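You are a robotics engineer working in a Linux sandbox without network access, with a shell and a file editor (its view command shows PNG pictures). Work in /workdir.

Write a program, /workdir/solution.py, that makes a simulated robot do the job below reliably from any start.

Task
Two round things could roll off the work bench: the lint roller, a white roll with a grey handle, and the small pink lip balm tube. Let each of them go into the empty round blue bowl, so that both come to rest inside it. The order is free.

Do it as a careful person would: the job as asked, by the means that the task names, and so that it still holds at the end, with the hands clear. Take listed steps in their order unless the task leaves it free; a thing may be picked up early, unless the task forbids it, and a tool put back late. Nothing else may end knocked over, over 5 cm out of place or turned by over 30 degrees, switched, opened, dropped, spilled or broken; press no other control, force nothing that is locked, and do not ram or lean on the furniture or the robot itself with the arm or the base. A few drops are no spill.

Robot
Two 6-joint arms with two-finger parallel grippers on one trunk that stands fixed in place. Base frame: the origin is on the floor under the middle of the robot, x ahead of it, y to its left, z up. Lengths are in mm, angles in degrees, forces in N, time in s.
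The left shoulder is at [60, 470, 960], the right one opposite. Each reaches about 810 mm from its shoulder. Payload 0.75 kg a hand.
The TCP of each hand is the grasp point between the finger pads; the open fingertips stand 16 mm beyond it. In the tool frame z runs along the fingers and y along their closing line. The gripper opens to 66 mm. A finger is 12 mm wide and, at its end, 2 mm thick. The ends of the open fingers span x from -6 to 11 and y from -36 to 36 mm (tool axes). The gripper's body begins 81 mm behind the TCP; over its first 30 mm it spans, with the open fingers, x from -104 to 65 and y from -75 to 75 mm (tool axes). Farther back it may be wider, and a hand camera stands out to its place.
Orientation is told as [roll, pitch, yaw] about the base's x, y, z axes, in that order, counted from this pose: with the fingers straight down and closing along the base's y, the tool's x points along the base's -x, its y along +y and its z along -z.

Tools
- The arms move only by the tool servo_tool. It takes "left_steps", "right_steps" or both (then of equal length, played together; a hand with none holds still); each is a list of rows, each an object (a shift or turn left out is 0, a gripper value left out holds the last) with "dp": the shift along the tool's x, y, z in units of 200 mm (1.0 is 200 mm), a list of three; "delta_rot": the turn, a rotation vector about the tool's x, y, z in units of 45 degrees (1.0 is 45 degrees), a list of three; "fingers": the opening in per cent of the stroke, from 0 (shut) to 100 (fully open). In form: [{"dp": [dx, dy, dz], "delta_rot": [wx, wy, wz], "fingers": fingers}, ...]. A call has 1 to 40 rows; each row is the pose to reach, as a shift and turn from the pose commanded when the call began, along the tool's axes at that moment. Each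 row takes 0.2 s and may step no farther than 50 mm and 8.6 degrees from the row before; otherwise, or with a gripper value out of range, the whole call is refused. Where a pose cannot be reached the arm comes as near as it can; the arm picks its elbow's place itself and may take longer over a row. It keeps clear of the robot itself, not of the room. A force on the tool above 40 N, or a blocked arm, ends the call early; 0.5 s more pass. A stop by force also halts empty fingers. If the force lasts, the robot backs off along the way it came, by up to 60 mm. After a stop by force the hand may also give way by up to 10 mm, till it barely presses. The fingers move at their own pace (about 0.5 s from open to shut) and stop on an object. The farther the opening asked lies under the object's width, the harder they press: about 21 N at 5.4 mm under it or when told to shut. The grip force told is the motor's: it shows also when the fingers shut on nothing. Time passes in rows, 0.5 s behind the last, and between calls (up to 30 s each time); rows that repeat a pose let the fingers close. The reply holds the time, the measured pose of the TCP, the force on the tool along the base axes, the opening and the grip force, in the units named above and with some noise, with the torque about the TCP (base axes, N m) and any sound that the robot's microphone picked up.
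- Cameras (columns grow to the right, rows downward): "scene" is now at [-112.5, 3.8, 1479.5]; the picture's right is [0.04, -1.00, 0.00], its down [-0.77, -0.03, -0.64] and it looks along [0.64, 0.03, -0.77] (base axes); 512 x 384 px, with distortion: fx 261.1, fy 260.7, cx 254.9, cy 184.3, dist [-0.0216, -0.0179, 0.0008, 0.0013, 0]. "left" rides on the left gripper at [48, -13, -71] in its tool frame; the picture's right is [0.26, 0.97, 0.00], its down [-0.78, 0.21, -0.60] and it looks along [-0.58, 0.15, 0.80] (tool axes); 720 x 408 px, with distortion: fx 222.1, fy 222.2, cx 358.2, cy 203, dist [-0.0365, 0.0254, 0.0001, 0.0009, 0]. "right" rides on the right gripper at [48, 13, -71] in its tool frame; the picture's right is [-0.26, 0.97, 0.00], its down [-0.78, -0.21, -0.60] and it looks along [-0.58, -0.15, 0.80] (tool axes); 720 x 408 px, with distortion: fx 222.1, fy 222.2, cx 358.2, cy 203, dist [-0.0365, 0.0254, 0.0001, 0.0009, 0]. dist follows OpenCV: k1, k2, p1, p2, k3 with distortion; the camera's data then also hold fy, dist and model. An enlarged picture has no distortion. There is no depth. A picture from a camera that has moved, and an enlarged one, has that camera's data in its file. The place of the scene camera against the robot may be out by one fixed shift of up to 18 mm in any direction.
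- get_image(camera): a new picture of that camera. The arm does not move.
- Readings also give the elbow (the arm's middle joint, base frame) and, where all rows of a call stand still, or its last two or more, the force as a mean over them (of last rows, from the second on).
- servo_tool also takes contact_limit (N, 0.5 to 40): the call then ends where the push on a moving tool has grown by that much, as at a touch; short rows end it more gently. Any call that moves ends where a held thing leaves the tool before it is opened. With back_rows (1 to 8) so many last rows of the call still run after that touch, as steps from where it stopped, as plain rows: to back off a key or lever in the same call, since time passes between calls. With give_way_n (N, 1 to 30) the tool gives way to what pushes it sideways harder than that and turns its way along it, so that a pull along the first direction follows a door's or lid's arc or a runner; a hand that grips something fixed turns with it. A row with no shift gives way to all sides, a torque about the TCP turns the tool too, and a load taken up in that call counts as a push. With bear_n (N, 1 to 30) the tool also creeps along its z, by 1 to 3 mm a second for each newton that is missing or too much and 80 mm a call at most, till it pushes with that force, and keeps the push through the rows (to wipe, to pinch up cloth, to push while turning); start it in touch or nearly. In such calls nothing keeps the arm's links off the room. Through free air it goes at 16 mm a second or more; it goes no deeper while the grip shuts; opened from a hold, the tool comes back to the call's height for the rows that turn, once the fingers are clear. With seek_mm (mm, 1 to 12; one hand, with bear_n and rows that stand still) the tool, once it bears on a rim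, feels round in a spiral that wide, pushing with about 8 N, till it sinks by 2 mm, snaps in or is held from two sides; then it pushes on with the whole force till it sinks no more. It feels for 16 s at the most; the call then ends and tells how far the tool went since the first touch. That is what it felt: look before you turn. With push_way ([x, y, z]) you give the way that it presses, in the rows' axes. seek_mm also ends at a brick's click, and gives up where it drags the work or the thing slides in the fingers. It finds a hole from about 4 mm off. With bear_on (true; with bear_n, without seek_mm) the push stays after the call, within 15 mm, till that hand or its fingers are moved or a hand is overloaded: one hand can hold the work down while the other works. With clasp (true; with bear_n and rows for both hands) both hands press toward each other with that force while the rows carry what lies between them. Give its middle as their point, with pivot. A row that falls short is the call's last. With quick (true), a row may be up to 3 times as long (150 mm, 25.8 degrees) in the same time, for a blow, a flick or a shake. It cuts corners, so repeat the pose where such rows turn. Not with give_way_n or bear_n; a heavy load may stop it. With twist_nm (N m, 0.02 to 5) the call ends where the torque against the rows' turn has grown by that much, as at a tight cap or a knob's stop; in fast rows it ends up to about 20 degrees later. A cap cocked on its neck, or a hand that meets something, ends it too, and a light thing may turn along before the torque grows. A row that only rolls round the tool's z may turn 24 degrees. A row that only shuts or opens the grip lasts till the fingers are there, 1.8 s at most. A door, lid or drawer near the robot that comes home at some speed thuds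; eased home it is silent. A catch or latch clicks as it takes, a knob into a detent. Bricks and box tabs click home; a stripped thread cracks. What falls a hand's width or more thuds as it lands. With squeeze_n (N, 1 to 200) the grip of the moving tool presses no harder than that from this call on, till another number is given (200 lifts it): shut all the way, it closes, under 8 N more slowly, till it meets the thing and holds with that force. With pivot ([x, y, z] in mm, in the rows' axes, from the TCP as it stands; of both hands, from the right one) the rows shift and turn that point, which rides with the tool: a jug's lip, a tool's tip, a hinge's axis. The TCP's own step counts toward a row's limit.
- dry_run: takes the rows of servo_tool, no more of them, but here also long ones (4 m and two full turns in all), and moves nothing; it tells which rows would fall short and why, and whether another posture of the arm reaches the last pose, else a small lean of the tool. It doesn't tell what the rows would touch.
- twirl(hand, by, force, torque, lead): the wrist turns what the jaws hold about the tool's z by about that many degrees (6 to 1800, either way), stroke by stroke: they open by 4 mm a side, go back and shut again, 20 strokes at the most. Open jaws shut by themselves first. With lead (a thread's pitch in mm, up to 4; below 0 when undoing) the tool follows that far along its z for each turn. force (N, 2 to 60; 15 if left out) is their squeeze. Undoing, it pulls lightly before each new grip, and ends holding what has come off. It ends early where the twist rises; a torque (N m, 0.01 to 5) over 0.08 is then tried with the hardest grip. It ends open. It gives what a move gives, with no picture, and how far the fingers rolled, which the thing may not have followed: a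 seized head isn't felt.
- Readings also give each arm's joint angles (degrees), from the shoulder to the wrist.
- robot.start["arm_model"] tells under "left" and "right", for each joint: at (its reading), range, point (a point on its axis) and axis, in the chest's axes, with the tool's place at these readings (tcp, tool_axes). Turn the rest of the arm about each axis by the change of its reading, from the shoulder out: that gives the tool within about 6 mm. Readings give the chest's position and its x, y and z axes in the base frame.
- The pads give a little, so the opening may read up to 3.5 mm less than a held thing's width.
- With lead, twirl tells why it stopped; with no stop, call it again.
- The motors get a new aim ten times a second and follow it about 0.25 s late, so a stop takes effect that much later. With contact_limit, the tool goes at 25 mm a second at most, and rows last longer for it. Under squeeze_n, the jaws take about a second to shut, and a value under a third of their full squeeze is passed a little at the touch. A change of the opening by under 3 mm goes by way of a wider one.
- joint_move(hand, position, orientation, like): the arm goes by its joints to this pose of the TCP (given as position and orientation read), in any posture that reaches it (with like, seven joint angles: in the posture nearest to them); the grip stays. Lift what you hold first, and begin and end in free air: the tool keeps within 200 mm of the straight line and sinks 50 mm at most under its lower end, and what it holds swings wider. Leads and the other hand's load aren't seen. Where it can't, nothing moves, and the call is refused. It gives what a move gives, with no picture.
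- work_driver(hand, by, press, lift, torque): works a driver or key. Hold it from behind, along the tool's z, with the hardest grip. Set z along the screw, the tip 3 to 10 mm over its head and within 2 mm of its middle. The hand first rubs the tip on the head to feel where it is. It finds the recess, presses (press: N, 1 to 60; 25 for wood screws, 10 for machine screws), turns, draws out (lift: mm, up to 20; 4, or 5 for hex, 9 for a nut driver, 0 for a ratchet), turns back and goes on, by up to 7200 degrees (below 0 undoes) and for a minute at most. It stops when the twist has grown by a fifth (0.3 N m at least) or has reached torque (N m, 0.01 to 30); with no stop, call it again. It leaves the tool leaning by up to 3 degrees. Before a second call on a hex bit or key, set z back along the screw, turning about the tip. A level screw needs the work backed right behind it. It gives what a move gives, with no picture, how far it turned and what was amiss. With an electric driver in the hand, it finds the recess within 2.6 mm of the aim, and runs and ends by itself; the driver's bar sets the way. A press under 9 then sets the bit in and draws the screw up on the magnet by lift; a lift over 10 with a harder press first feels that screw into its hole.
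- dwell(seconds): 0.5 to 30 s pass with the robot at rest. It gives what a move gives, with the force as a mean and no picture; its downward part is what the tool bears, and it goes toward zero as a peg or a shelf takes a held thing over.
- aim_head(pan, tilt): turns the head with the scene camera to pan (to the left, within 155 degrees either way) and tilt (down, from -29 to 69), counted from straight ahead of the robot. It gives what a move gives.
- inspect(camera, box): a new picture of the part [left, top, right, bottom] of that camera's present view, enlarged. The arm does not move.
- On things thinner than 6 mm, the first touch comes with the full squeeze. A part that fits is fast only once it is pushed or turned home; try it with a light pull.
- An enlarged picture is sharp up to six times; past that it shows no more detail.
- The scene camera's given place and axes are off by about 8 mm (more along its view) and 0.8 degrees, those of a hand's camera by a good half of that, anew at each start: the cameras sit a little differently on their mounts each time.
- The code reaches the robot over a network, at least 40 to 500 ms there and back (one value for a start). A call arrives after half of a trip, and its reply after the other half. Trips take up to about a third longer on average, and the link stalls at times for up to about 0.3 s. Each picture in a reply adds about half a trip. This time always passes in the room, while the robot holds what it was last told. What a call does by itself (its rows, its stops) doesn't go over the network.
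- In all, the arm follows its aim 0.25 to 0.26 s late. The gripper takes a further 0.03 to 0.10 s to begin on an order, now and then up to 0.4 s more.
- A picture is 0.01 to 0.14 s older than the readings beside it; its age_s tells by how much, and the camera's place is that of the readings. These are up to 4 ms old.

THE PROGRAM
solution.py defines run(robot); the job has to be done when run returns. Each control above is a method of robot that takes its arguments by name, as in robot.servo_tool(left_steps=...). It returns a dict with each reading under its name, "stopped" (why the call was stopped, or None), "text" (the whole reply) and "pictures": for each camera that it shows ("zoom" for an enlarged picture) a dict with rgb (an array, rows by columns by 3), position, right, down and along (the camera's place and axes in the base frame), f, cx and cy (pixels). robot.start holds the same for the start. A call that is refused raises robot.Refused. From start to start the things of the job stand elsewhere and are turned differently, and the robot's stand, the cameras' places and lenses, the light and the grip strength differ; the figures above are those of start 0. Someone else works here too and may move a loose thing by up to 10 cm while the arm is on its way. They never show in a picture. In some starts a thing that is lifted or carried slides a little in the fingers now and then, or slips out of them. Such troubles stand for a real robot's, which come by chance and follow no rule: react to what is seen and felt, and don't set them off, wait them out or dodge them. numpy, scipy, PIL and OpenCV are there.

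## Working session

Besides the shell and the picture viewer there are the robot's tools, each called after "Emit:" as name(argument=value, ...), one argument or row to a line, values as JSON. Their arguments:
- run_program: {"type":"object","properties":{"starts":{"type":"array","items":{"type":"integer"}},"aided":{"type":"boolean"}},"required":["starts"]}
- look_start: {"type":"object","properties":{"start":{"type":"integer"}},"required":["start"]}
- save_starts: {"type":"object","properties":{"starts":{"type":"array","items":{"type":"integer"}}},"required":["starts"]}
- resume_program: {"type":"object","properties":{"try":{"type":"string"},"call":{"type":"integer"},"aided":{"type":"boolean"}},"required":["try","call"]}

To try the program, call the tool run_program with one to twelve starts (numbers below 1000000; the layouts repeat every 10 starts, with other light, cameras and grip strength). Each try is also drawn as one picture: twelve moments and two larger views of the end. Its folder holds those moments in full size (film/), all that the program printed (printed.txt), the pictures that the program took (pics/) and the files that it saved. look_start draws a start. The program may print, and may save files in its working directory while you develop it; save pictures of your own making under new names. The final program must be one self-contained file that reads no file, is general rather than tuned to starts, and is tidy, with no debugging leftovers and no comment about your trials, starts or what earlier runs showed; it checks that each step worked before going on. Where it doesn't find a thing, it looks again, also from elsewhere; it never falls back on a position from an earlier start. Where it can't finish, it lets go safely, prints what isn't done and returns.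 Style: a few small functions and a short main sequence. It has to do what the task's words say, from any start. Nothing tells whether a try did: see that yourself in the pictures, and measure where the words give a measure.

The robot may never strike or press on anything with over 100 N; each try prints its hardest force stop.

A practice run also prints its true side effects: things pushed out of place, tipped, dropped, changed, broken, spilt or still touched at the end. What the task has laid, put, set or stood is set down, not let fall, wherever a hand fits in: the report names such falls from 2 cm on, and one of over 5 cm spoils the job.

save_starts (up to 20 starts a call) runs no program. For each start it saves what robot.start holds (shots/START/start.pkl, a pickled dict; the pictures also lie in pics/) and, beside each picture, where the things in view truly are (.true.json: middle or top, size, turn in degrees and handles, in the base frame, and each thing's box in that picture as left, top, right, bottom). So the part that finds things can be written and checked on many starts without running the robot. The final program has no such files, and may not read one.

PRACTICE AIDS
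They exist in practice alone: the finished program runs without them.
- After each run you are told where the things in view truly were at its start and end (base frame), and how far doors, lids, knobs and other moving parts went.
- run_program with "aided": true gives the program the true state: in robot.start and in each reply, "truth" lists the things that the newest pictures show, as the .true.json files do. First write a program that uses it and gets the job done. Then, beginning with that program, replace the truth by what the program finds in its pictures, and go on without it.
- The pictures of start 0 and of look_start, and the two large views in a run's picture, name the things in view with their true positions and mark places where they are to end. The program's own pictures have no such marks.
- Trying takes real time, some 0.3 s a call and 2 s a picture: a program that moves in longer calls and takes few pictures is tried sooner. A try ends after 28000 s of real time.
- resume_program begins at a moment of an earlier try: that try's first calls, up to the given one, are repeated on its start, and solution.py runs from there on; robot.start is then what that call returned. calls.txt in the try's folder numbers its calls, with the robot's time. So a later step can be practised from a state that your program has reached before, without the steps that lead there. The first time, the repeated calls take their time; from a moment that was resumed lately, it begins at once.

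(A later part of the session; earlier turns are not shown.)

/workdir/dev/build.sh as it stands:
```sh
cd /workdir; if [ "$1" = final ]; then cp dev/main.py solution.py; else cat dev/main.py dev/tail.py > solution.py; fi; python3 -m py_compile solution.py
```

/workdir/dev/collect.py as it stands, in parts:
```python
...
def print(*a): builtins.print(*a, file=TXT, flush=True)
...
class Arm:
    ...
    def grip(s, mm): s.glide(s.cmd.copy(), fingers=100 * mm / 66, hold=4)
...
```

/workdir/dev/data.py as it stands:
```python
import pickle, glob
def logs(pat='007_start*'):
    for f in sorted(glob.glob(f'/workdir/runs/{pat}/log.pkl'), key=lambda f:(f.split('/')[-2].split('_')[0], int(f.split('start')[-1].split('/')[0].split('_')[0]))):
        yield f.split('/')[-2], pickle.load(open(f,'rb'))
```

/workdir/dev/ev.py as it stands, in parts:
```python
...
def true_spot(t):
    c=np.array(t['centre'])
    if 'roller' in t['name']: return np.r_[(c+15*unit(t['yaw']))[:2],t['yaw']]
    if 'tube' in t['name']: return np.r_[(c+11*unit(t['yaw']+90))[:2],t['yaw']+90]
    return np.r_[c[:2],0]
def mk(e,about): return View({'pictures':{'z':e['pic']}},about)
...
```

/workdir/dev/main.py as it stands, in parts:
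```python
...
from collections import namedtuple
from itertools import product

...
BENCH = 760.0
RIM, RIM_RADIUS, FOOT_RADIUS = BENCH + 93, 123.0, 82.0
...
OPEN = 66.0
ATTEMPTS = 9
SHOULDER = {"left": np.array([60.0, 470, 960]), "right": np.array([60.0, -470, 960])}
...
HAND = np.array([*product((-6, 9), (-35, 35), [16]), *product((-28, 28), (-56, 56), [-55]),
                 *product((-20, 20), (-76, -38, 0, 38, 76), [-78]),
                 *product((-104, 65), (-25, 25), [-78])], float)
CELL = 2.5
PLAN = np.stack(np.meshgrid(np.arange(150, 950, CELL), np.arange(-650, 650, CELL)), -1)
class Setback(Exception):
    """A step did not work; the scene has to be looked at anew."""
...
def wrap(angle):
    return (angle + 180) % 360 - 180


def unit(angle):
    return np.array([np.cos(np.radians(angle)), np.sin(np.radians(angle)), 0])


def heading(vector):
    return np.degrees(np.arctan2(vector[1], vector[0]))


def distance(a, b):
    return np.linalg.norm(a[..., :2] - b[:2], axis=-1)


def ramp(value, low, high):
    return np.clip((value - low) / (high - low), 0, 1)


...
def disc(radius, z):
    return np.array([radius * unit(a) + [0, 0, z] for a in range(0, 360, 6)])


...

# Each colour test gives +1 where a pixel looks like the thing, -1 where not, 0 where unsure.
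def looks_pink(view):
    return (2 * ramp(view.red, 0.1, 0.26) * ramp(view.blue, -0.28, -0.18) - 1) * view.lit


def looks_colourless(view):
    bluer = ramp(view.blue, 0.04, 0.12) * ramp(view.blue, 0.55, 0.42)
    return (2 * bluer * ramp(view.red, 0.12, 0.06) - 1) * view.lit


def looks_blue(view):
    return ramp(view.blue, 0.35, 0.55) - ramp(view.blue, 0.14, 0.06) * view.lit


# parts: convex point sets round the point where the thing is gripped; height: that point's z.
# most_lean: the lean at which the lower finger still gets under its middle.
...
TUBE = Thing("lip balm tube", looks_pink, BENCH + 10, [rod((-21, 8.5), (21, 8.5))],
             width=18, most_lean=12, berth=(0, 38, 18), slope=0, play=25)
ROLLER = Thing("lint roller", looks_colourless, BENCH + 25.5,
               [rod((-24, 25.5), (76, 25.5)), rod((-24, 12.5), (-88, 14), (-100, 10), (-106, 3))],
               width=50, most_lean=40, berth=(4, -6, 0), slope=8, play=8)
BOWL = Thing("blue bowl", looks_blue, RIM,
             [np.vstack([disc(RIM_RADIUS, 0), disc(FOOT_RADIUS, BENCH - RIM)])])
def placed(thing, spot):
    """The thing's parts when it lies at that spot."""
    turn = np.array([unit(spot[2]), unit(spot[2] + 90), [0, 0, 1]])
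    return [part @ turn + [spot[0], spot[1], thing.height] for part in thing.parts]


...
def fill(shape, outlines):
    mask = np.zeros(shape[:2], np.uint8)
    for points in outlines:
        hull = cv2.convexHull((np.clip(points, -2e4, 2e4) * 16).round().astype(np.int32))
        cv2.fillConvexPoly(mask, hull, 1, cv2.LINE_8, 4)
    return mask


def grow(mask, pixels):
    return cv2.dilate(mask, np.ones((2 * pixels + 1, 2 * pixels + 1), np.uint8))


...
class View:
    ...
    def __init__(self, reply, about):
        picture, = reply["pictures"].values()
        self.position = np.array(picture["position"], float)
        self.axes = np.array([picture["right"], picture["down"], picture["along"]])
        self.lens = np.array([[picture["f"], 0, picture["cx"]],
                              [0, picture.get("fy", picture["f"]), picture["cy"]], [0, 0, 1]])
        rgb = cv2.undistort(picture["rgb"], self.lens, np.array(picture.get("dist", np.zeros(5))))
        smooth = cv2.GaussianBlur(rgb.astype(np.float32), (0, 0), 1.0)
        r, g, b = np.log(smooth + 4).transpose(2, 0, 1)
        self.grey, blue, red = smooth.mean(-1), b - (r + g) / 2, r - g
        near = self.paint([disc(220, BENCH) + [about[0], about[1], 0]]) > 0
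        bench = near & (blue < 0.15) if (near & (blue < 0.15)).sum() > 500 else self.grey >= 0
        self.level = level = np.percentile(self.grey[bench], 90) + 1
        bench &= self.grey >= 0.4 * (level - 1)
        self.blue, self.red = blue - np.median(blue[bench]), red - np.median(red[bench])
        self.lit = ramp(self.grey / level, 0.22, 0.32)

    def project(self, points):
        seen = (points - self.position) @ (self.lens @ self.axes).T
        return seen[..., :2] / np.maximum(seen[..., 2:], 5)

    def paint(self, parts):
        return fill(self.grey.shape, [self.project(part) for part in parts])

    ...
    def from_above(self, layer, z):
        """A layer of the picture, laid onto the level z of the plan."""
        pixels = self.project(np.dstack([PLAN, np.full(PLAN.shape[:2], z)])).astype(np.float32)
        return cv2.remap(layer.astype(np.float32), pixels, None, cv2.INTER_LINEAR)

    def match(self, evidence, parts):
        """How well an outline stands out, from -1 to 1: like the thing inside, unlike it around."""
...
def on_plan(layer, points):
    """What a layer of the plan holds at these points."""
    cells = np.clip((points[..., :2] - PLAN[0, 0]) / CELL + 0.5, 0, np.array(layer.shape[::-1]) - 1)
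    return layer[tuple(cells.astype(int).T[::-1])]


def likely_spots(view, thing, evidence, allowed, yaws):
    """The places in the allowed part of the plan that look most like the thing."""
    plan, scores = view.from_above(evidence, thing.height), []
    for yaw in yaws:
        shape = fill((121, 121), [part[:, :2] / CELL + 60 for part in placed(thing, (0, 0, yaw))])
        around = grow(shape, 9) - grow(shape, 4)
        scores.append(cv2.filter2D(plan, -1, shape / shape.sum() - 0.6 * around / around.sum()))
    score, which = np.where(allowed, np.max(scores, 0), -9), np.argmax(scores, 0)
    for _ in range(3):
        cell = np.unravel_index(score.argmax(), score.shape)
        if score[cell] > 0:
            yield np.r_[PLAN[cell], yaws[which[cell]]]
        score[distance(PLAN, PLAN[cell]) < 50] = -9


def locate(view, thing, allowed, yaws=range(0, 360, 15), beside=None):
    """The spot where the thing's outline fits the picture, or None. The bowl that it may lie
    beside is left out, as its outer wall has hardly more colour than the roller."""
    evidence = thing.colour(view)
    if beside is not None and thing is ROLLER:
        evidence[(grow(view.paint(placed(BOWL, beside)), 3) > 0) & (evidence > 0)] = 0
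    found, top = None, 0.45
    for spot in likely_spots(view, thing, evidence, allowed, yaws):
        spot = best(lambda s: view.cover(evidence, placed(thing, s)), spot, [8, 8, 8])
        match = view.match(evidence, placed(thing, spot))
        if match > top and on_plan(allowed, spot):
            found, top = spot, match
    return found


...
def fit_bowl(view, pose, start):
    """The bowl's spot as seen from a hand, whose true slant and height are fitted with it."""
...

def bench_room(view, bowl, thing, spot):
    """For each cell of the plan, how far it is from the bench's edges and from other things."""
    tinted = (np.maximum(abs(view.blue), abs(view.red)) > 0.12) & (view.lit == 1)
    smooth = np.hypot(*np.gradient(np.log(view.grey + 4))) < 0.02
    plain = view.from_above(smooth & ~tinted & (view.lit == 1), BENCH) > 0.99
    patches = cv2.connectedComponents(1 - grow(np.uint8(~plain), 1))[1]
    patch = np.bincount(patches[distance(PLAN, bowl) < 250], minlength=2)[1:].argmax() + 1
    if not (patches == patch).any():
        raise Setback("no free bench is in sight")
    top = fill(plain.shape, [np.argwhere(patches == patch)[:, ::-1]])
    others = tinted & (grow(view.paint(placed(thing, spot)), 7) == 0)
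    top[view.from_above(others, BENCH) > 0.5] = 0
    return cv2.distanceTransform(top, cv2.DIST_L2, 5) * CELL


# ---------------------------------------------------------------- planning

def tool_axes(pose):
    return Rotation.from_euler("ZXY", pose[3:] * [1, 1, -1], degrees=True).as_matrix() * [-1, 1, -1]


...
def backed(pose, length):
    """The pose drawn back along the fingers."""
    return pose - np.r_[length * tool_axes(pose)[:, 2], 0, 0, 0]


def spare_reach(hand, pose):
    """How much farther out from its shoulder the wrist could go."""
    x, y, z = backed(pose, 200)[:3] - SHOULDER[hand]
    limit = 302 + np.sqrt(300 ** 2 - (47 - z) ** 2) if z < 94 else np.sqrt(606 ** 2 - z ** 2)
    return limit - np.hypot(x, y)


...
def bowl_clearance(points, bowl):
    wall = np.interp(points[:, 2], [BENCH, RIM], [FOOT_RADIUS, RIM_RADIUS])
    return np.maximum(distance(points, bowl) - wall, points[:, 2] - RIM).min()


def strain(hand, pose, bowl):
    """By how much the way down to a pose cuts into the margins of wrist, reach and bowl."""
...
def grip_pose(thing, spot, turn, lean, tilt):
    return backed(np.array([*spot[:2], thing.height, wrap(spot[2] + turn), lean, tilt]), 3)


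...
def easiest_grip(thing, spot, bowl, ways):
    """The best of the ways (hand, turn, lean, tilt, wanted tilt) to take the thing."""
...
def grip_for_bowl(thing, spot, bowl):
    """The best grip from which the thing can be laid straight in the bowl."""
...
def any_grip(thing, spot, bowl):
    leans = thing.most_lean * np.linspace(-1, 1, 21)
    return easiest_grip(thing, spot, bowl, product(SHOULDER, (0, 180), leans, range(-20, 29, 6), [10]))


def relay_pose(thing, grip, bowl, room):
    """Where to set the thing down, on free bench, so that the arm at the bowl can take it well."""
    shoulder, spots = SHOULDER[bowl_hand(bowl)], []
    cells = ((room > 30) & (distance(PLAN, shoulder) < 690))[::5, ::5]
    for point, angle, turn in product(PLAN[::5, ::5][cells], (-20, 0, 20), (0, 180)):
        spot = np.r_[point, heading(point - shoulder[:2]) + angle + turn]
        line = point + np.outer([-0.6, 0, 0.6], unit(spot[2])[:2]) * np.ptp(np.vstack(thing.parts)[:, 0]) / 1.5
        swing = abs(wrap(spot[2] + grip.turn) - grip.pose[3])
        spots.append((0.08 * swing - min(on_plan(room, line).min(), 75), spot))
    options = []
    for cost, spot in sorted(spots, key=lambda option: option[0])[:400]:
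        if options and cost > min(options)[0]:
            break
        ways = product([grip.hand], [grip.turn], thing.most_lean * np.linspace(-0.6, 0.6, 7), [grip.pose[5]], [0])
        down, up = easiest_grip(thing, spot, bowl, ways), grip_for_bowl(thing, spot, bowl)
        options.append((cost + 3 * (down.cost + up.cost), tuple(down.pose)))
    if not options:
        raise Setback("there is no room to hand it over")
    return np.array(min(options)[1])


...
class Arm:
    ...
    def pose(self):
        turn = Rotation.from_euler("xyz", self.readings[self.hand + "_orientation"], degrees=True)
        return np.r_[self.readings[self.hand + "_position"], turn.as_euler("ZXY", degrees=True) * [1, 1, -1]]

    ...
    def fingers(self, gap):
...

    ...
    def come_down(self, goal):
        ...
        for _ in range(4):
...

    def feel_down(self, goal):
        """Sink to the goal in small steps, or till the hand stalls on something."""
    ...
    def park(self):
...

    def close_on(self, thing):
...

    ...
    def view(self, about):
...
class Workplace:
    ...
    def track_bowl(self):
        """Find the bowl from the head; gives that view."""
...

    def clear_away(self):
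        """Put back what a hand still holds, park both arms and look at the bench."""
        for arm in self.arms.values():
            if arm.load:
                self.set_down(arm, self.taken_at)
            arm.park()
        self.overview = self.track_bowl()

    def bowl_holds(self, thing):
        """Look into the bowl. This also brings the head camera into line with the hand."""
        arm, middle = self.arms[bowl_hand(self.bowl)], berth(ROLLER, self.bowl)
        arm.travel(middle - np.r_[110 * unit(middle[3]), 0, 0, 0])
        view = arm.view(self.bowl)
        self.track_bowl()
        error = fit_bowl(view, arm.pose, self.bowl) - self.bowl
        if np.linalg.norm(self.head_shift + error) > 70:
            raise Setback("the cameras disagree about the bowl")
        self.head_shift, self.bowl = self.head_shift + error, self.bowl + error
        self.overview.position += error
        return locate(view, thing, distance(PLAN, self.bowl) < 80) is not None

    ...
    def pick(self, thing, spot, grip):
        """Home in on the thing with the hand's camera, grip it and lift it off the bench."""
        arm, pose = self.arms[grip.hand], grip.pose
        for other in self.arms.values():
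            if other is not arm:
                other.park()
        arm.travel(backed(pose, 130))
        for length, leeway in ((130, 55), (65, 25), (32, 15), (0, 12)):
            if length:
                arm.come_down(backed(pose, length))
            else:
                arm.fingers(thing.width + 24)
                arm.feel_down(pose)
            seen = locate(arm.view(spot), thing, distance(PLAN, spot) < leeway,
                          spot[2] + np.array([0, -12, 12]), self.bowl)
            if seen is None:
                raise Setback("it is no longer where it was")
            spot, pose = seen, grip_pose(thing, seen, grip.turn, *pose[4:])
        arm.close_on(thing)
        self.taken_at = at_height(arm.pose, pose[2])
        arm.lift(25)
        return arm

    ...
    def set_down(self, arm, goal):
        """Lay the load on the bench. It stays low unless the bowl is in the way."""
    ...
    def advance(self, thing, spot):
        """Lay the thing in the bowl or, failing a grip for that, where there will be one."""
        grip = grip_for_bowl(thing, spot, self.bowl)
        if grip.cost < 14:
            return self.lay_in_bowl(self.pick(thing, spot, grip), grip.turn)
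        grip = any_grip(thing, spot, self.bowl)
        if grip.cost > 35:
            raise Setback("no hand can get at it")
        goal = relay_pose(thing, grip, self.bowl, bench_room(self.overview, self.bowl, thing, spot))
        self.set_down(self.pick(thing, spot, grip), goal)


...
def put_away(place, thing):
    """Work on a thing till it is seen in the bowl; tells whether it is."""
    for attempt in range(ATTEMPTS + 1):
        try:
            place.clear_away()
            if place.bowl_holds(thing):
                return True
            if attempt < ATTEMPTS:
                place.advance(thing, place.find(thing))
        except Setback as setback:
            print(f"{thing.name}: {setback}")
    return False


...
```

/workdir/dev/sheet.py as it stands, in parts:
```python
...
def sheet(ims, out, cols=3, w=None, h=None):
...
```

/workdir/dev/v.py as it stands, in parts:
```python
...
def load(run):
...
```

View /workdir/pics/b.png

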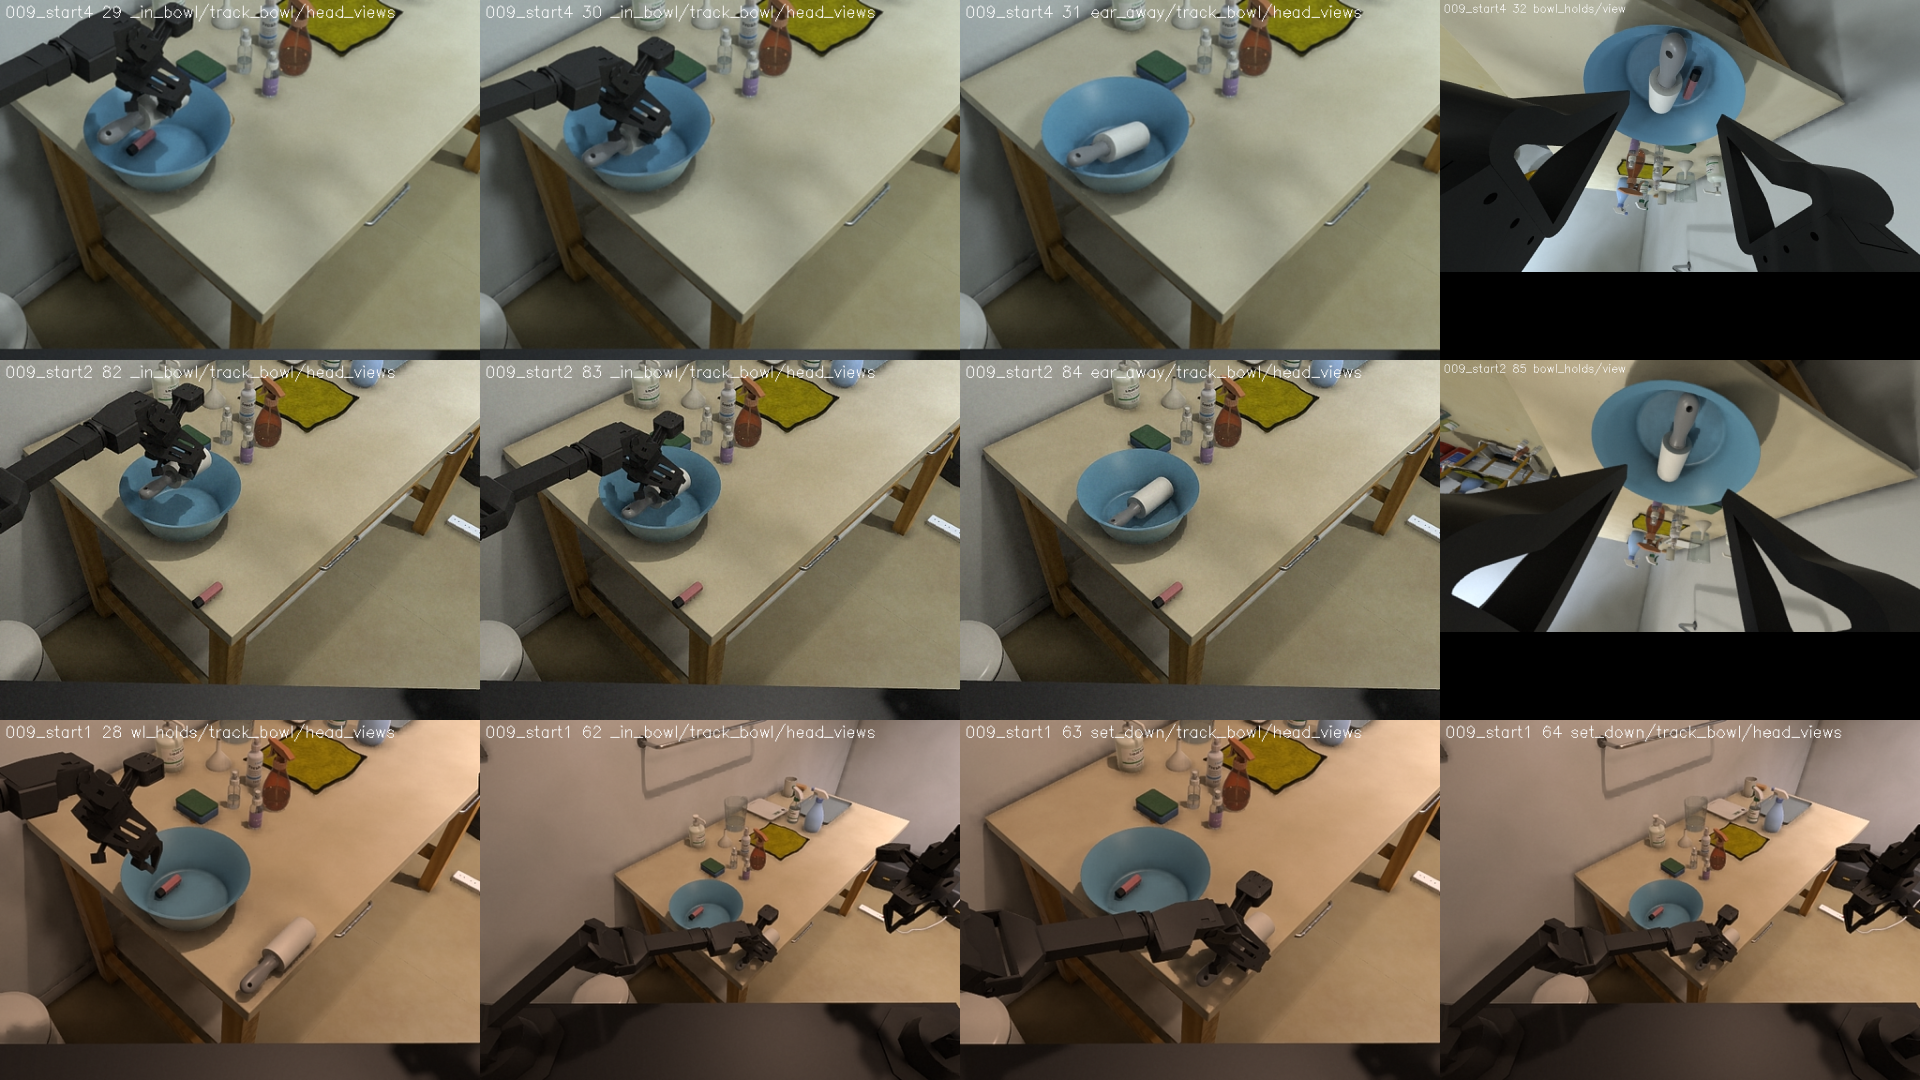

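View /workdir/pics/a.png

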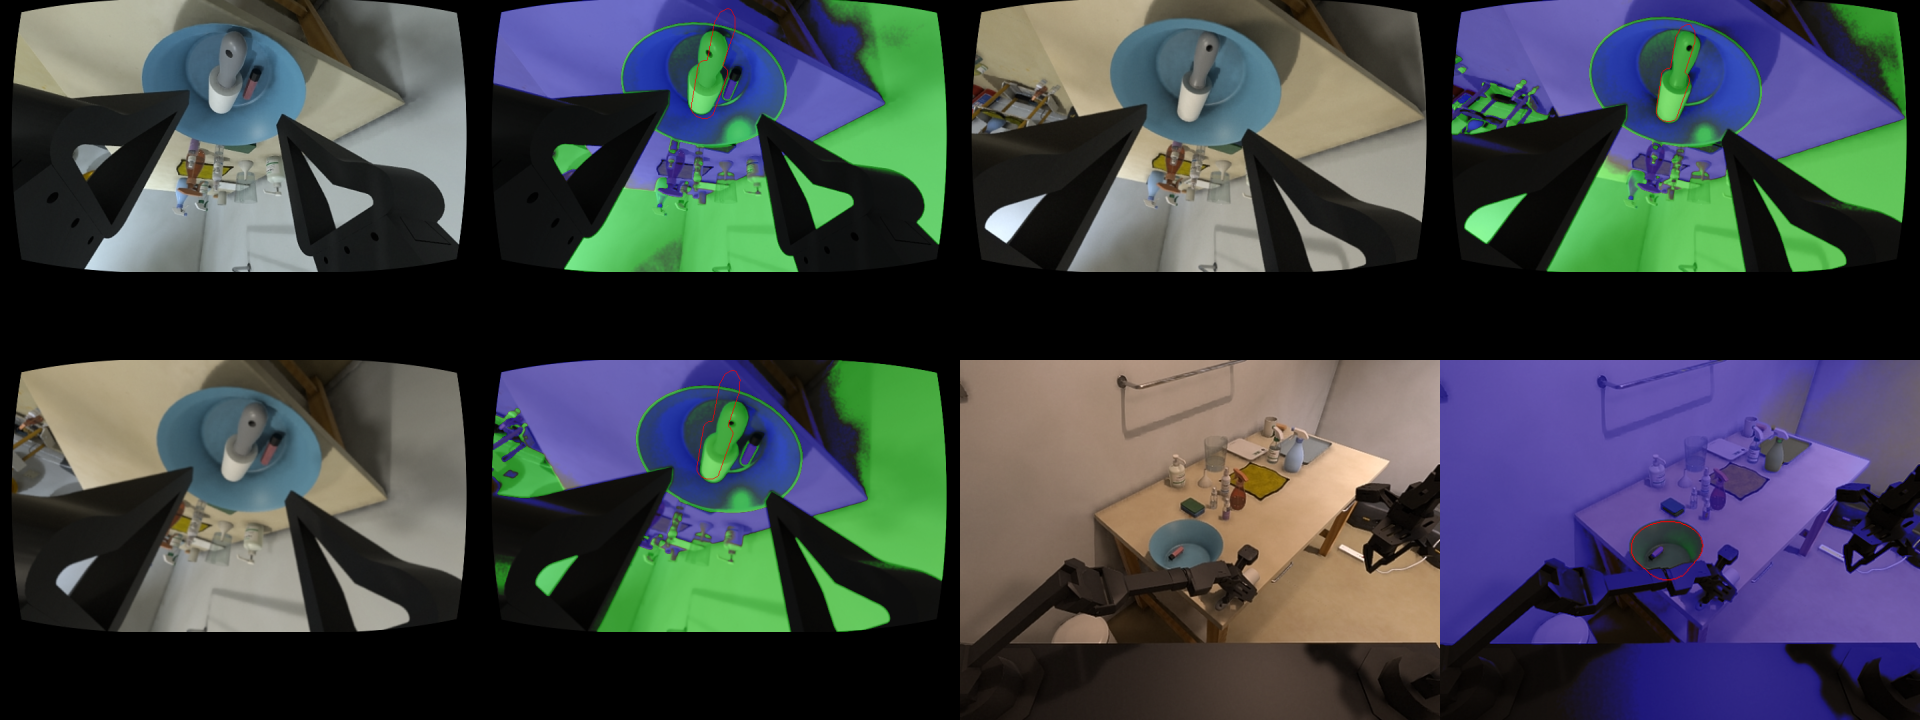

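```bash
cd /workdir; python3 - <<'E'
s=open('dev/main.py').read()
def rep(a,b):
    global s
    assert s.count(a)==1,(s.count(a),a); s=s.replace(a,b)
i=s.index('        near = self.paint([disc(220'); j=s.index('    def project(')
s=s[:i]+'''        bench = self.paint([disc(220, BENCH) + [about[0], about[1], 0]]) > 0
        bench |= bench.sum() < 500
        bench &= self.grey >= 0.4 * np.percentile(self.grey[bench], 90)
        bench &= abs(blue - np.percentile(blue[bench], 20, method="nearest")) < 0.1
        self.blue, self.red = blue - np.median(blue[bench]), red - np.median(red[bench])
        self.light = self.grey / (np.percentile(self.grey[bench], 90) + 1)

    def evidence(self, likeness):
        """+1 where a pixel looks like the thing, -1 where not, 0 where it is too dark to tell.
        The bench lends its colour to shaded faces, so a no needs more light than a yes."""
        sure = np.where(likeness > 0.5, ramp(self.light, 0.22, 0.32), ramp(self.light, 0.35, 0.75))
        return (2 * likeness - 1) * sure

'''+s[j:]
i=s.index('# Each colour test gives'); j=s.index('# parts: convex')
s=s[:i]+'''def looks_pink(view):
    return view.evidence(ramp(view.red, 0.1, 0.26) * ramp(view.blue, -0.28, -0.18))


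def looks_colourless(view):
    return view.evidence(ramp(view.blue, 0.04, 0.12) * ramp(view.blue, 0.55, 0.42) * ramp(view.red, 0.12, 0.06))


def looks_blue(view):
    return ramp(view.blue, 0.35, 0.55) - ramp(view.blue, 0.14, 0.06) * ramp(view.light, 0.22, 0.32)


'''+s[j:]
open('dev/main.py','w').write(s)
E
cat > dev/t9.py <<'E'
import sys,glob; sys.path.insert(0,'/workdir/dev')
from ev import *
from data import logs
np.set_printoptions(suppress=True, precision=2, linewidth=200)
def stats(n,e):
    b=true_spot(e['truth']['blue wash bowl']); v=mk(e,b); pose=e['poses']['left'] if 'poses' in e else e['pose']
    b2=fit_bowl(v,pose,b)
    inner=v.paint([disc(100,RIM)+[*b2[:2],0],disc(70,BENCH)+[*b2[:2],0]])>0
    out=n
    for nm,th in (('lint roller',ROLLER),('pink lip balm tube',TUBE)):
        ins=nm in e['truth'] and distance(true_spot(e['truth'][nm]),b)<100
        a=v.paint(placed(th,(*b2[:2],pose[3]))).sum(); E=th.colour(v)
        out+=f' {nm[0]}{"IN" if ins else "--"} {(E[inner]>.5).sum()/a:.2f}'
        if th is ROLLER: out+=f' {((E>.5)&(v.blue<.36))[inner].sum()/a:.2f} {((E>.5)&(v.blue<.3))[inner].sum()/a:.2f}'
    print(out,(b2-b)[:2].round(0))
for n,L in logs():
    for e in L:
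        if e['tag']=='before': stats(n,e)
for run in sorted(glob.glob('/workdir/runs/009_*')):
    run=run.split('/')[-1]; P=[e for e in load(run) if 'holds/view' in e['tag']]
    stats(run,P[-1])
E
python3 dev/t9.py; python3 dev/t7.py
```

```text
007_start1 l-- 0.04 0.00 0.00 p-- 0.00 [-1. -3.]
007_start2 l-- 0.10 0.00 0.00 p-- 0.00 [-0.  3.]
007_start3 l-- 0.12 0.00 0.00 p-- 0.00 [-3.  6.]
007_start4 l-- 0.33 0.08 0.04 p-- 0.00 [1. 6.]
007_start5 l-- 0.06 0.00 0.00 p-- 0.00 [-9.  0.]
007_start7 l-- 0.19 0.05 0.03 p-- 0.00 [-2.  3.]
007_start8 l-- 0.12 0.00 0.00 p-- 0.00 [4. 4.]
007_start9 l-- 0.14 0.01 0.00 p-- 0.00 [-5. -2.]
007_start11 l-- 0.16 0.00 0.00 p-- 0.00 [-7.  3.]
007_start14 l-- 0.15 0.00 0.00 p-- 0.00 [-5. 13.]
007_start16 l-- 0.07 0.01 0.00 p-- 0.00 [-16. -14.]
007_start20 l-- 0.14 0.00 0.00 p-- 0.00 [0. 4.]
009_start0 l-- 0.20 0.04 0.02 pIN 0.65 [2. 4.]
009_start1 l-- 0.13 0.02 0.01 pIN 0.64 [-1. -3.]
009_start2 lIN 1.04 0.84 0.78 p-- 0.00 [-1.  4.]
009_start3 l-- 0.15 0.02 0.01 pIN 0.62 [-5.  5.]
009_start4 lIN 1.31 0.99 0.90 pIN 0.57 [1. 5.]
009_start8 lIN 1.17 0.95 0.89 pIN 0.65 [3. 2.]
start1 lip 0.84 false [-0.02, -0.12, -0.23] lin 0.86 false [-0.16, -0.26, -0.47]
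start2 lip 0.84 false [-0.05, -0.49, -0.16] lin 0.84 false [-0.12, -0.6, -0.24]
start3 lip 0.86 false [-0.49, -0.1, 0.0] lin 0.85 false [0.13, 0.0, -0.23]
start4 lip 0.86 false [-0.46, 0.0, 0.0] lin 0.75 false [-0.66, -0.25, -0.62]
start5 lip 0.84 false [-0.28, -0.06, -0.06] lin 0.77 false [-0.43, -0.67, -0.65]
start7 lip 0.85 false [-0.01, -0.5, -0.04] lin 0.88 false [0.16, 0.03, 0.14]
start8 lip 0.84 false [-0.0, -0.02, -0.02] lin 0.86 false [-0.04, -0.31, -0.21]
start9 lip 0.84 false [-0.19, -0.49, -0.22] lin 0.78 false [-0.66, 0.11, -0.66]
start11 lip 0.85 false [0.0, -0.05, -0.23] lin 0.85 false [-0.24, -0.67, 0.48]
start14 lip 0.85 false [-0.15, 0.0, -0.03] lin 0.78 false [-0.67, -0.27, -0.67]
start16 lip 0.83 false [-0.26, -0.06, -0.43] lin 0.75 false [-0.23, -0.19, -0.68]
start20 lip 0.85 false [0.0, -0.06, 0.0] lin 0.87 false [-0.7, -0.36, -0.66]
```

```bash
cd /workdir; python3 - <<'E'
s=open('dev/main.py').read()
def rep(a,b):
    global s
    assert s.count(a)==1,(s.count(a),a); s=s.replace(a,b)
def between(a,b,new):
    global s
    i=s.index(a); j=s.index(b,i); s=s[:i]+new+s[j:]
rep("ramp(view.blue, 0.55, 0.42)","ramp(view.blue, 0.44, 0.33)")
rep("found, top = None, 0.45","found, top = None, 0.52")
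rep("berth=(4, -6, 0)","berth=(8, -6, 0)")
rep("ATTEMPTS = 9","ATTEMPTS = 6")
between("def bench_room(","# ---------------------------------------------------------------- planning",'''def lies_in_bowl(view, thing, bowl):
    inside = view.paint([disc(radius, z) + [*bowl[:2], 0] for radius, z in ((100, RIM), (70, BENCH))])
    return np.sum((thing.colour(view) > 0.5) * inside) > 0.3 * view.paint(placed(thing, bowl)).sum()


def bench_room(view, bowl, thing, spot):
    """For each cell of the plan, how far it is from the bench's edges; 0 near other things."""
    tinted = (np.maximum(abs(view.blue), abs(view.red)) > 0.12) & (view.light > 0.3)
    smooth = np.hypot(*np.gradient(np.log(view.grey + 4))) < 0.02
    plain = view.from_above(smooth & ~tinted & (view.light > 0.3), BENCH) > 0.99
    patches = cv2.connectedComponents(1 - grow(np.uint8(~plain), 1))[1]
    patch = np.bincount(patches[distance(PLAN, bowl) < 250], minlength=2)[1:].argmax() + 1
    top = fill(plain.shape, [np.argwhere((patches == patch) | (distance(PLAN, bowl) < FOOT_RADIUS))[:, ::-1]])
    others = tinted & (grow(view.paint(placed(thing, spot) + placed(BOWL, bowl)), 7) == 0)
    taken = np.uint8(view.from_above(others, BENCH) > 0.5) * cv2.erode(top, np.ones((9, 9)))
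    free = (grow(taken, 20) == 0) & (distance(PLAN, bowl) > 155)
    return cv2.distanceTransform(top, cv2.DIST_L2, 5) * CELL * free


''')
between("    cells = ((room > 30)","    options = []",'''    cells = ((room > 30) & (distance(PLAN, shoulder) < 690))[::6, ::6]
    for point, angle, turn in product(PLAN[::6, ::6][cells], (-20, 0, 20), (0, 180)):
        spot = np.r_[point, heading(point - shoulder[:2]) + angle + turn]
        line = point + np.outer([-60, 0, 70], unit(spot[2])[:2])
        swing = abs(wrap(spot[2] + grip.turn) - grip.pose[3])
        spots.append((0.08 * swing - min(on_plan(room, line).min(), 100), spot))
''')
rep("[:400]","[:200]")
between("    def clear_away(self)","    def bowl_holds",'''    def clear_away(self):
        """Put back what a hand still holds, and park both arms."""
        for arm in self.arms.values():
            if arm.load:
                self.set_down(arm, self.taken_at)
            arm.park()

    def survey(self):
        self.clear_away()
        self.overview = self.track_bowl()

''')
rep("return locate(view, thing, distance(PLAN, self.bowl) < 80) is not None","return lies_in_bowl(view, thing, self.bowl)")
between("        for length, leeway in ((130","        arm.close_on(thing)",'''        for length, leeway in ((130, 55), (65, 25), (32, 25)):
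            arm.come_down(backed(pose, length))
            seen = locate(arm.view(spot), thing, distance(PLAN, spot) < leeway,
                          spot[2] + np.array([0, -12, 12]), self.bowl)
            if seen is None:
                raise Setback("it is no longer where it was")
            if length < 50:     # so close, the camera looks along the thing and judges only sideways
                seen -= unit(spot[2]) * ((seen - spot) @ unit(spot[2]))
            spot, pose = seen, grip_pose(thing, seen, grip.turn, *pose[4:])
        arm.fingers(thing.width + 24)
        arm.come_down(backed(pose, 26))
        arm.feel_down(pose)
''')
rep('''        self.track_bowl()
        body =''','''        body =''')
rep('''        self.set_down(self.pick(thing, spot, grip), goal)
''','''        arm, bowl = self.pick(thing, spot, grip), self.bowl
        self.track_bowl()
        if distance(bowl, self.bowl) > 15:
            raise Setback("the bowl has moved")
        self.set_down(arm, goal)
''')
rep('''            place.clear_away()
            if place.bowl_holds''','''            place.survey()
            if place.bowl_holds''')
rep('''    place.clear_away()
    for name''','''    for _ in range(3):
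        with suppress(Setback):
            place.clear_away()
    for name''')
rep("from itertools","from contextlib import suppress\nfrom itertools")
open('dev/main.py','w').write(s)
E
sh dev/build.sh
cat > dev/t6.py <<'E'
import sys,time,glob; sys.path.insert(0,'/workdir/dev')
from ev import *
np.set_printoptions(suppress=True, precision=0, linewidth=160)
R=np.minimum(*[distance(PLAN, point) for point in SHOULDER.values()]) < 790
for run in sorted(glob.glob(f'/workdir/runs/{sys.argv[1]}')):
    run=run.split('/')[-1]; P=[e for e in load(run) if e['tag'].endswith('track_bowl/head_views') and e['tag'].split('/')[0] in('clear_away','survey')]
    e=P[1]; v=mk(e,(550,0)); b=locate(v,BOWL,R,[0])*[1,1,0]; out=run; th=ROLLER; t0=time.time()
    s=locate(v,th,R&(distance(PLAN,b)>100),beside=b)
    g=any_grip(th,s,b); out+=f' any {g.cost:.0f} {g.hand} {g.pose} {g.turn}'
    room=bench_room(v,b,th,s); p=relay_pose(th,g,b,room); s2=np.r_[p[:2],p[3]-g.turn]; g2=grip_for_bowl(th,s2,b)
    out+=f' -> {p} room {on_plan(room,p):.0f} d {distance(p,b):.0f} strain {strain(g.hand,p,b):.0f} up {g2.cost:.0f} {g2.pose[3:]} {g2.turn} {time.time()-t0:.1f}s'
    print(' '.join(out.split()).replace('. ',' ').replace('[ ','['))
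E
python3 dev/t6.py '009_*'
```

```text
009_start0 any 0 right [541 -173 788 -20 0 10.] 0 -> [449 -20 788 -31 16 10.] room 103 d 185 strain 0 up 3 [-31 10 33.] 0 6.1s
009_start1 any 0 right [563 -272 788 -44 0 10.] 0 -> [375 -110 788 -41 0 10.] room 42 d 223 strain 0 up 0 [-41 0 28.] 0 3.5s
009_start2 any 4 right [638 -216 788 -49 16 10.] 0 -> [405 -80 788 -38 0 10.] room 40 d 251 strain 0 up 1 [-38 0 33.] 0 3.3s
009_start3 any 0 right [483 -120 788 -46 0 10.] 0 -> [494 -50 788 -50 16 10.] room 103 d 233 strain 0 up 1 [-50 0 33.] 0 3.1s
009_start4 any 0 right [447 -177 788 -49 0 10.] 180 -> [435 -95 788 124 0 10.] room 98 d 243 strain 0 up 1 [-56 0 32.] 0 2.4s
009_start8 any 1 left [452 37 788 -44 4 10.] 0 -> [464 -5 788 -70 16 10.] room 137 d 241 strain 0 up 1 [-70 0 24.] 0 7.7s
```

```bash
cd /workdir; cat >> dev/t6.py <<'E'
    im=np.dstack([np.clip(v.from_above(v.grey,BENCH),0,255),np.clip(room*2,0,255),np.clip(v.from_above(v.grey,BENCH),0,255)]).astype(np.uint8)
    cv2.drawContours(im,cv2.findContours(fill(room.shape,[(q[:,:2]-PLAN[0,0])/CELL for q in placed(th,s2)]),cv2.RETR_LIST,cv2.CHAIN_APPROX_NONE)[0],-1,(0,0,255),1)
    ims=globals().setdefault('ims',[]); ims.append(im.transpose(1,0,2)[::-1,::-1][40:,80:440])
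sheet(ims,'/workdir/pics/a.png',3,560)
E
python3 dev/t6.py '009_*' >/dev/null
```

```text
(no output)
```

View /workdir/pics/a.png

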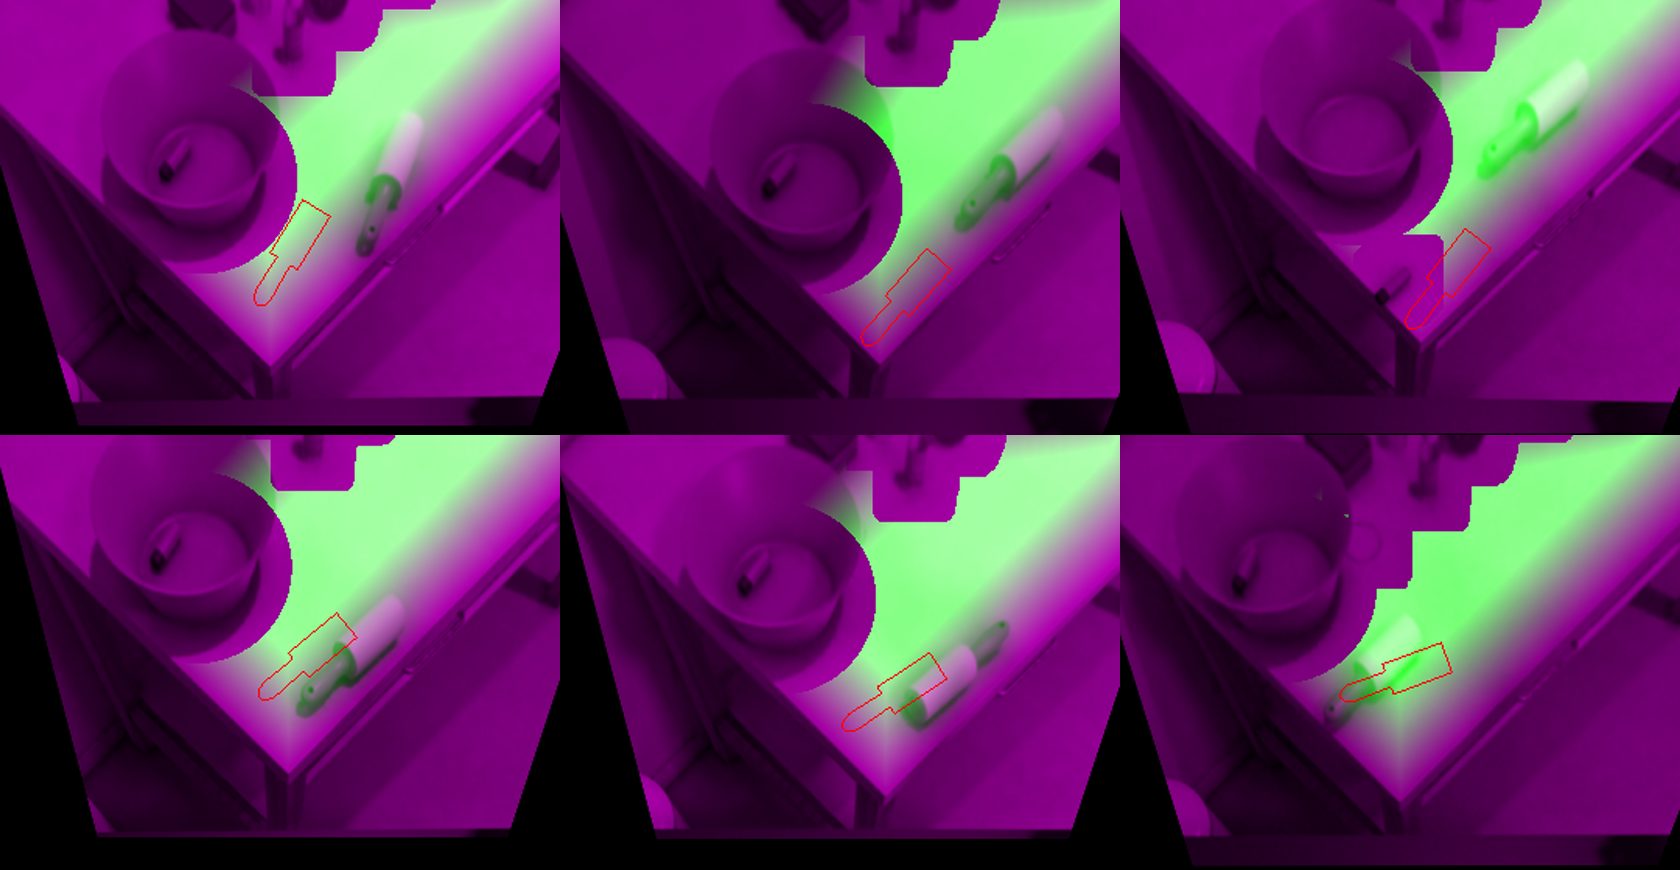

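```bash
cd /workdir; python3 - <<'E'
import sys; sys.path.insert(0,'dev')
from main import *
np.set_printoptions(suppress=True, precision=0, linewidth=160)
b=np.array([528.,50,0])
for p in ([410,-80],[400,-90],[390,-90],[390,-75],[420,-95]):
  for yaw in (-45,-58):
    s=np.r_[p,yaw]; g=grip_for_bowl(ROLLER,s,b)
    d=easiest_grip(ROLLER,s,b,product(['right'],[0],40*np.linspace(-.6,.6,7),[10],[0]))
    points = np.vstack([HAND - [0, 0, length] for length in (0, 25, 50, 80)])
    c=[bowl_clearance((g.pose[:3]+q@tool_axes(g.pose).T)[None],b) for q in points]
    print(p,yaw,round(distance(s,b)),round(distance(s,SHOULDER['left'])),'up',round(g.cost,1),g.pose[3:],round(min(c)),points[np.argmin(c)],round(spare_reach('left',g.pose)),'down',round(d.cost,1),d.pose[3:])
E
```

```text
[410, -80] -45 176 652 up 11.8 [-45.  20.  32.] 13 [ 20.  76. -78.] 31 down 6.2 [-45.  24.  10.]
[410, -80] -58 176 652 up 7.1 [-58.  30.  28.] 19 [ 28.  56. -55.] 32 down 10.0 [-58.  24.  10.]
[400, -90] -45 190 655 up 4.9 [-45.  20.  32.] 24 [ 20.  76. -78.] 25 down 4.4 [-45.   8.  10.]
[400, -90] -58 190 655 up 6.6 [-58.  30.  28.] 25 [ 20.  76. -78.] 26 down 4.8 [-58.  16.  10.]
[390, -90] -45 197 650 up 2.4 [-45.  10.  28.] 20 [ 20.  76. -78.] 31 down 4.4 [-45.   8.  10.]
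[390, -90] -58 197 650 up 5.0 [-58.  20.  24.] 20 [ 20.  76. -78.] 25 down 4.5 [-58.   8.  10.]
[390, -75] -45 186 637 up 4.4 [-45.  20.  28.] 28 [ 20.  76. -78.] 32 down 4.6 [-45.  16.  10.]
[390, -75] -58 186 637 up 5.0 [-58.  20.  24.] 20 [ 20.  76. -78.] 39 down 4.8 [-58.  16.  10.]
[420, -95] -45 181 670 up 21.1 [-45.  10.  33.] 2 [ 20.  76. -78.] 26 down 6.2 [-45.  24.  10.]
[420, -95] -58 181 670 up 8.1 [-58.  30.  32.] 19 [ 28.  56. -55.] 25 down 8.0 [-58.  24.  10.]
```

```bash
cd /workdir; python3 - <<'E'
s=open('dev/main.py').read()
def rep(a,b):
    global s
    assert s.count(a)==1,(s.count(a),a); s=s.replace(a,b)
rep("min(on_plan(room, line).min(), 100)","min(*on_plan(room, line) * [2, 1, 1], 100)")
rep("cost + 3 * (down.cost + up.cost)","cost + 2 * (down.cost + up.cost) + 5 * max(0, up.cost - 7)")
open('dev/main.py','w').write(s)
E
sh dev/build.sh; python3 dev/t6.py '009_*'
cat > dev/rep.py <<'E'
import sys,glob,re; sys.path.insert(0,'/workdir/dev')
for f in sorted(glob.glob(f'/workdir/runs/{sys.argv[1]}_*/trace.txt')):
    T=open(f).read().splitlines(); out=f.split('/')[-2]+':'
    for i,l in enumerate(T):
        if l.startswith('PICK'): out+=' '+l[5:8]+re.search(r"hand='(.)",l)[1].upper()
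        if l.startswith('SETBACK'):
            k=next((x for x in T[i:i+2]+T[i::-1] if re.match(r'\d+ [lr] ',x)))
            out+=f" [{l[8:36]} @{k.split()[0]}]"
        if 'OOR' in l: out+=f' OOR@{l.split()[0]}'
        if 'let_go' in l and 'let_go' not in T[i-1]: out+=' z'+re.search(r'\[\s*\S+\s+\S+\s+(\S+)',l)[1]
    print(out)
E
```

```text
009_start0 any 0 right [541 -173 788 -20 0 10.] 0 -> [419 10 788 -32 16 10.] room 103 d 185 strain 0 up 2 [-32 10 28.] 0 2.3s
009_start1 any 0 right [563 -272 788 -44 0 10.] 0 -> [404 -80 788 -38 16 10.] room 84 d 182 strain 0 up 7 [-38 20 33.] 0 1.2s
009_start2 any 4 right [638 -216 788 -49 16 10.] 0 -> [405 -80 788 -38 0 10.] room 40 d 251 strain 0 up 1 [-38 0 33.] 0 1.3s
009_start3 any 0 right [483 -120 788 -46 0 10.] 0 -> [464 -20 788 -30 8 10.] room 103 d 231 strain 0 up 1 [-30 0 33.] 0 2.2s
009_start4 any 0 right [447 -177 788 -49 0 10.] 180 -> [435 -80 788 144 0 10.] room 109 d 231 strain 0 up 1 [-36 0 32.] 0 1.8s
009_start8 any 1 left [452 37 788 -44 4 10.] 0 -> [420 -5 788 -33 0 10.] room 105 d 269 strain 0 up 0 [-33 0 28.] 0 4.7s
```

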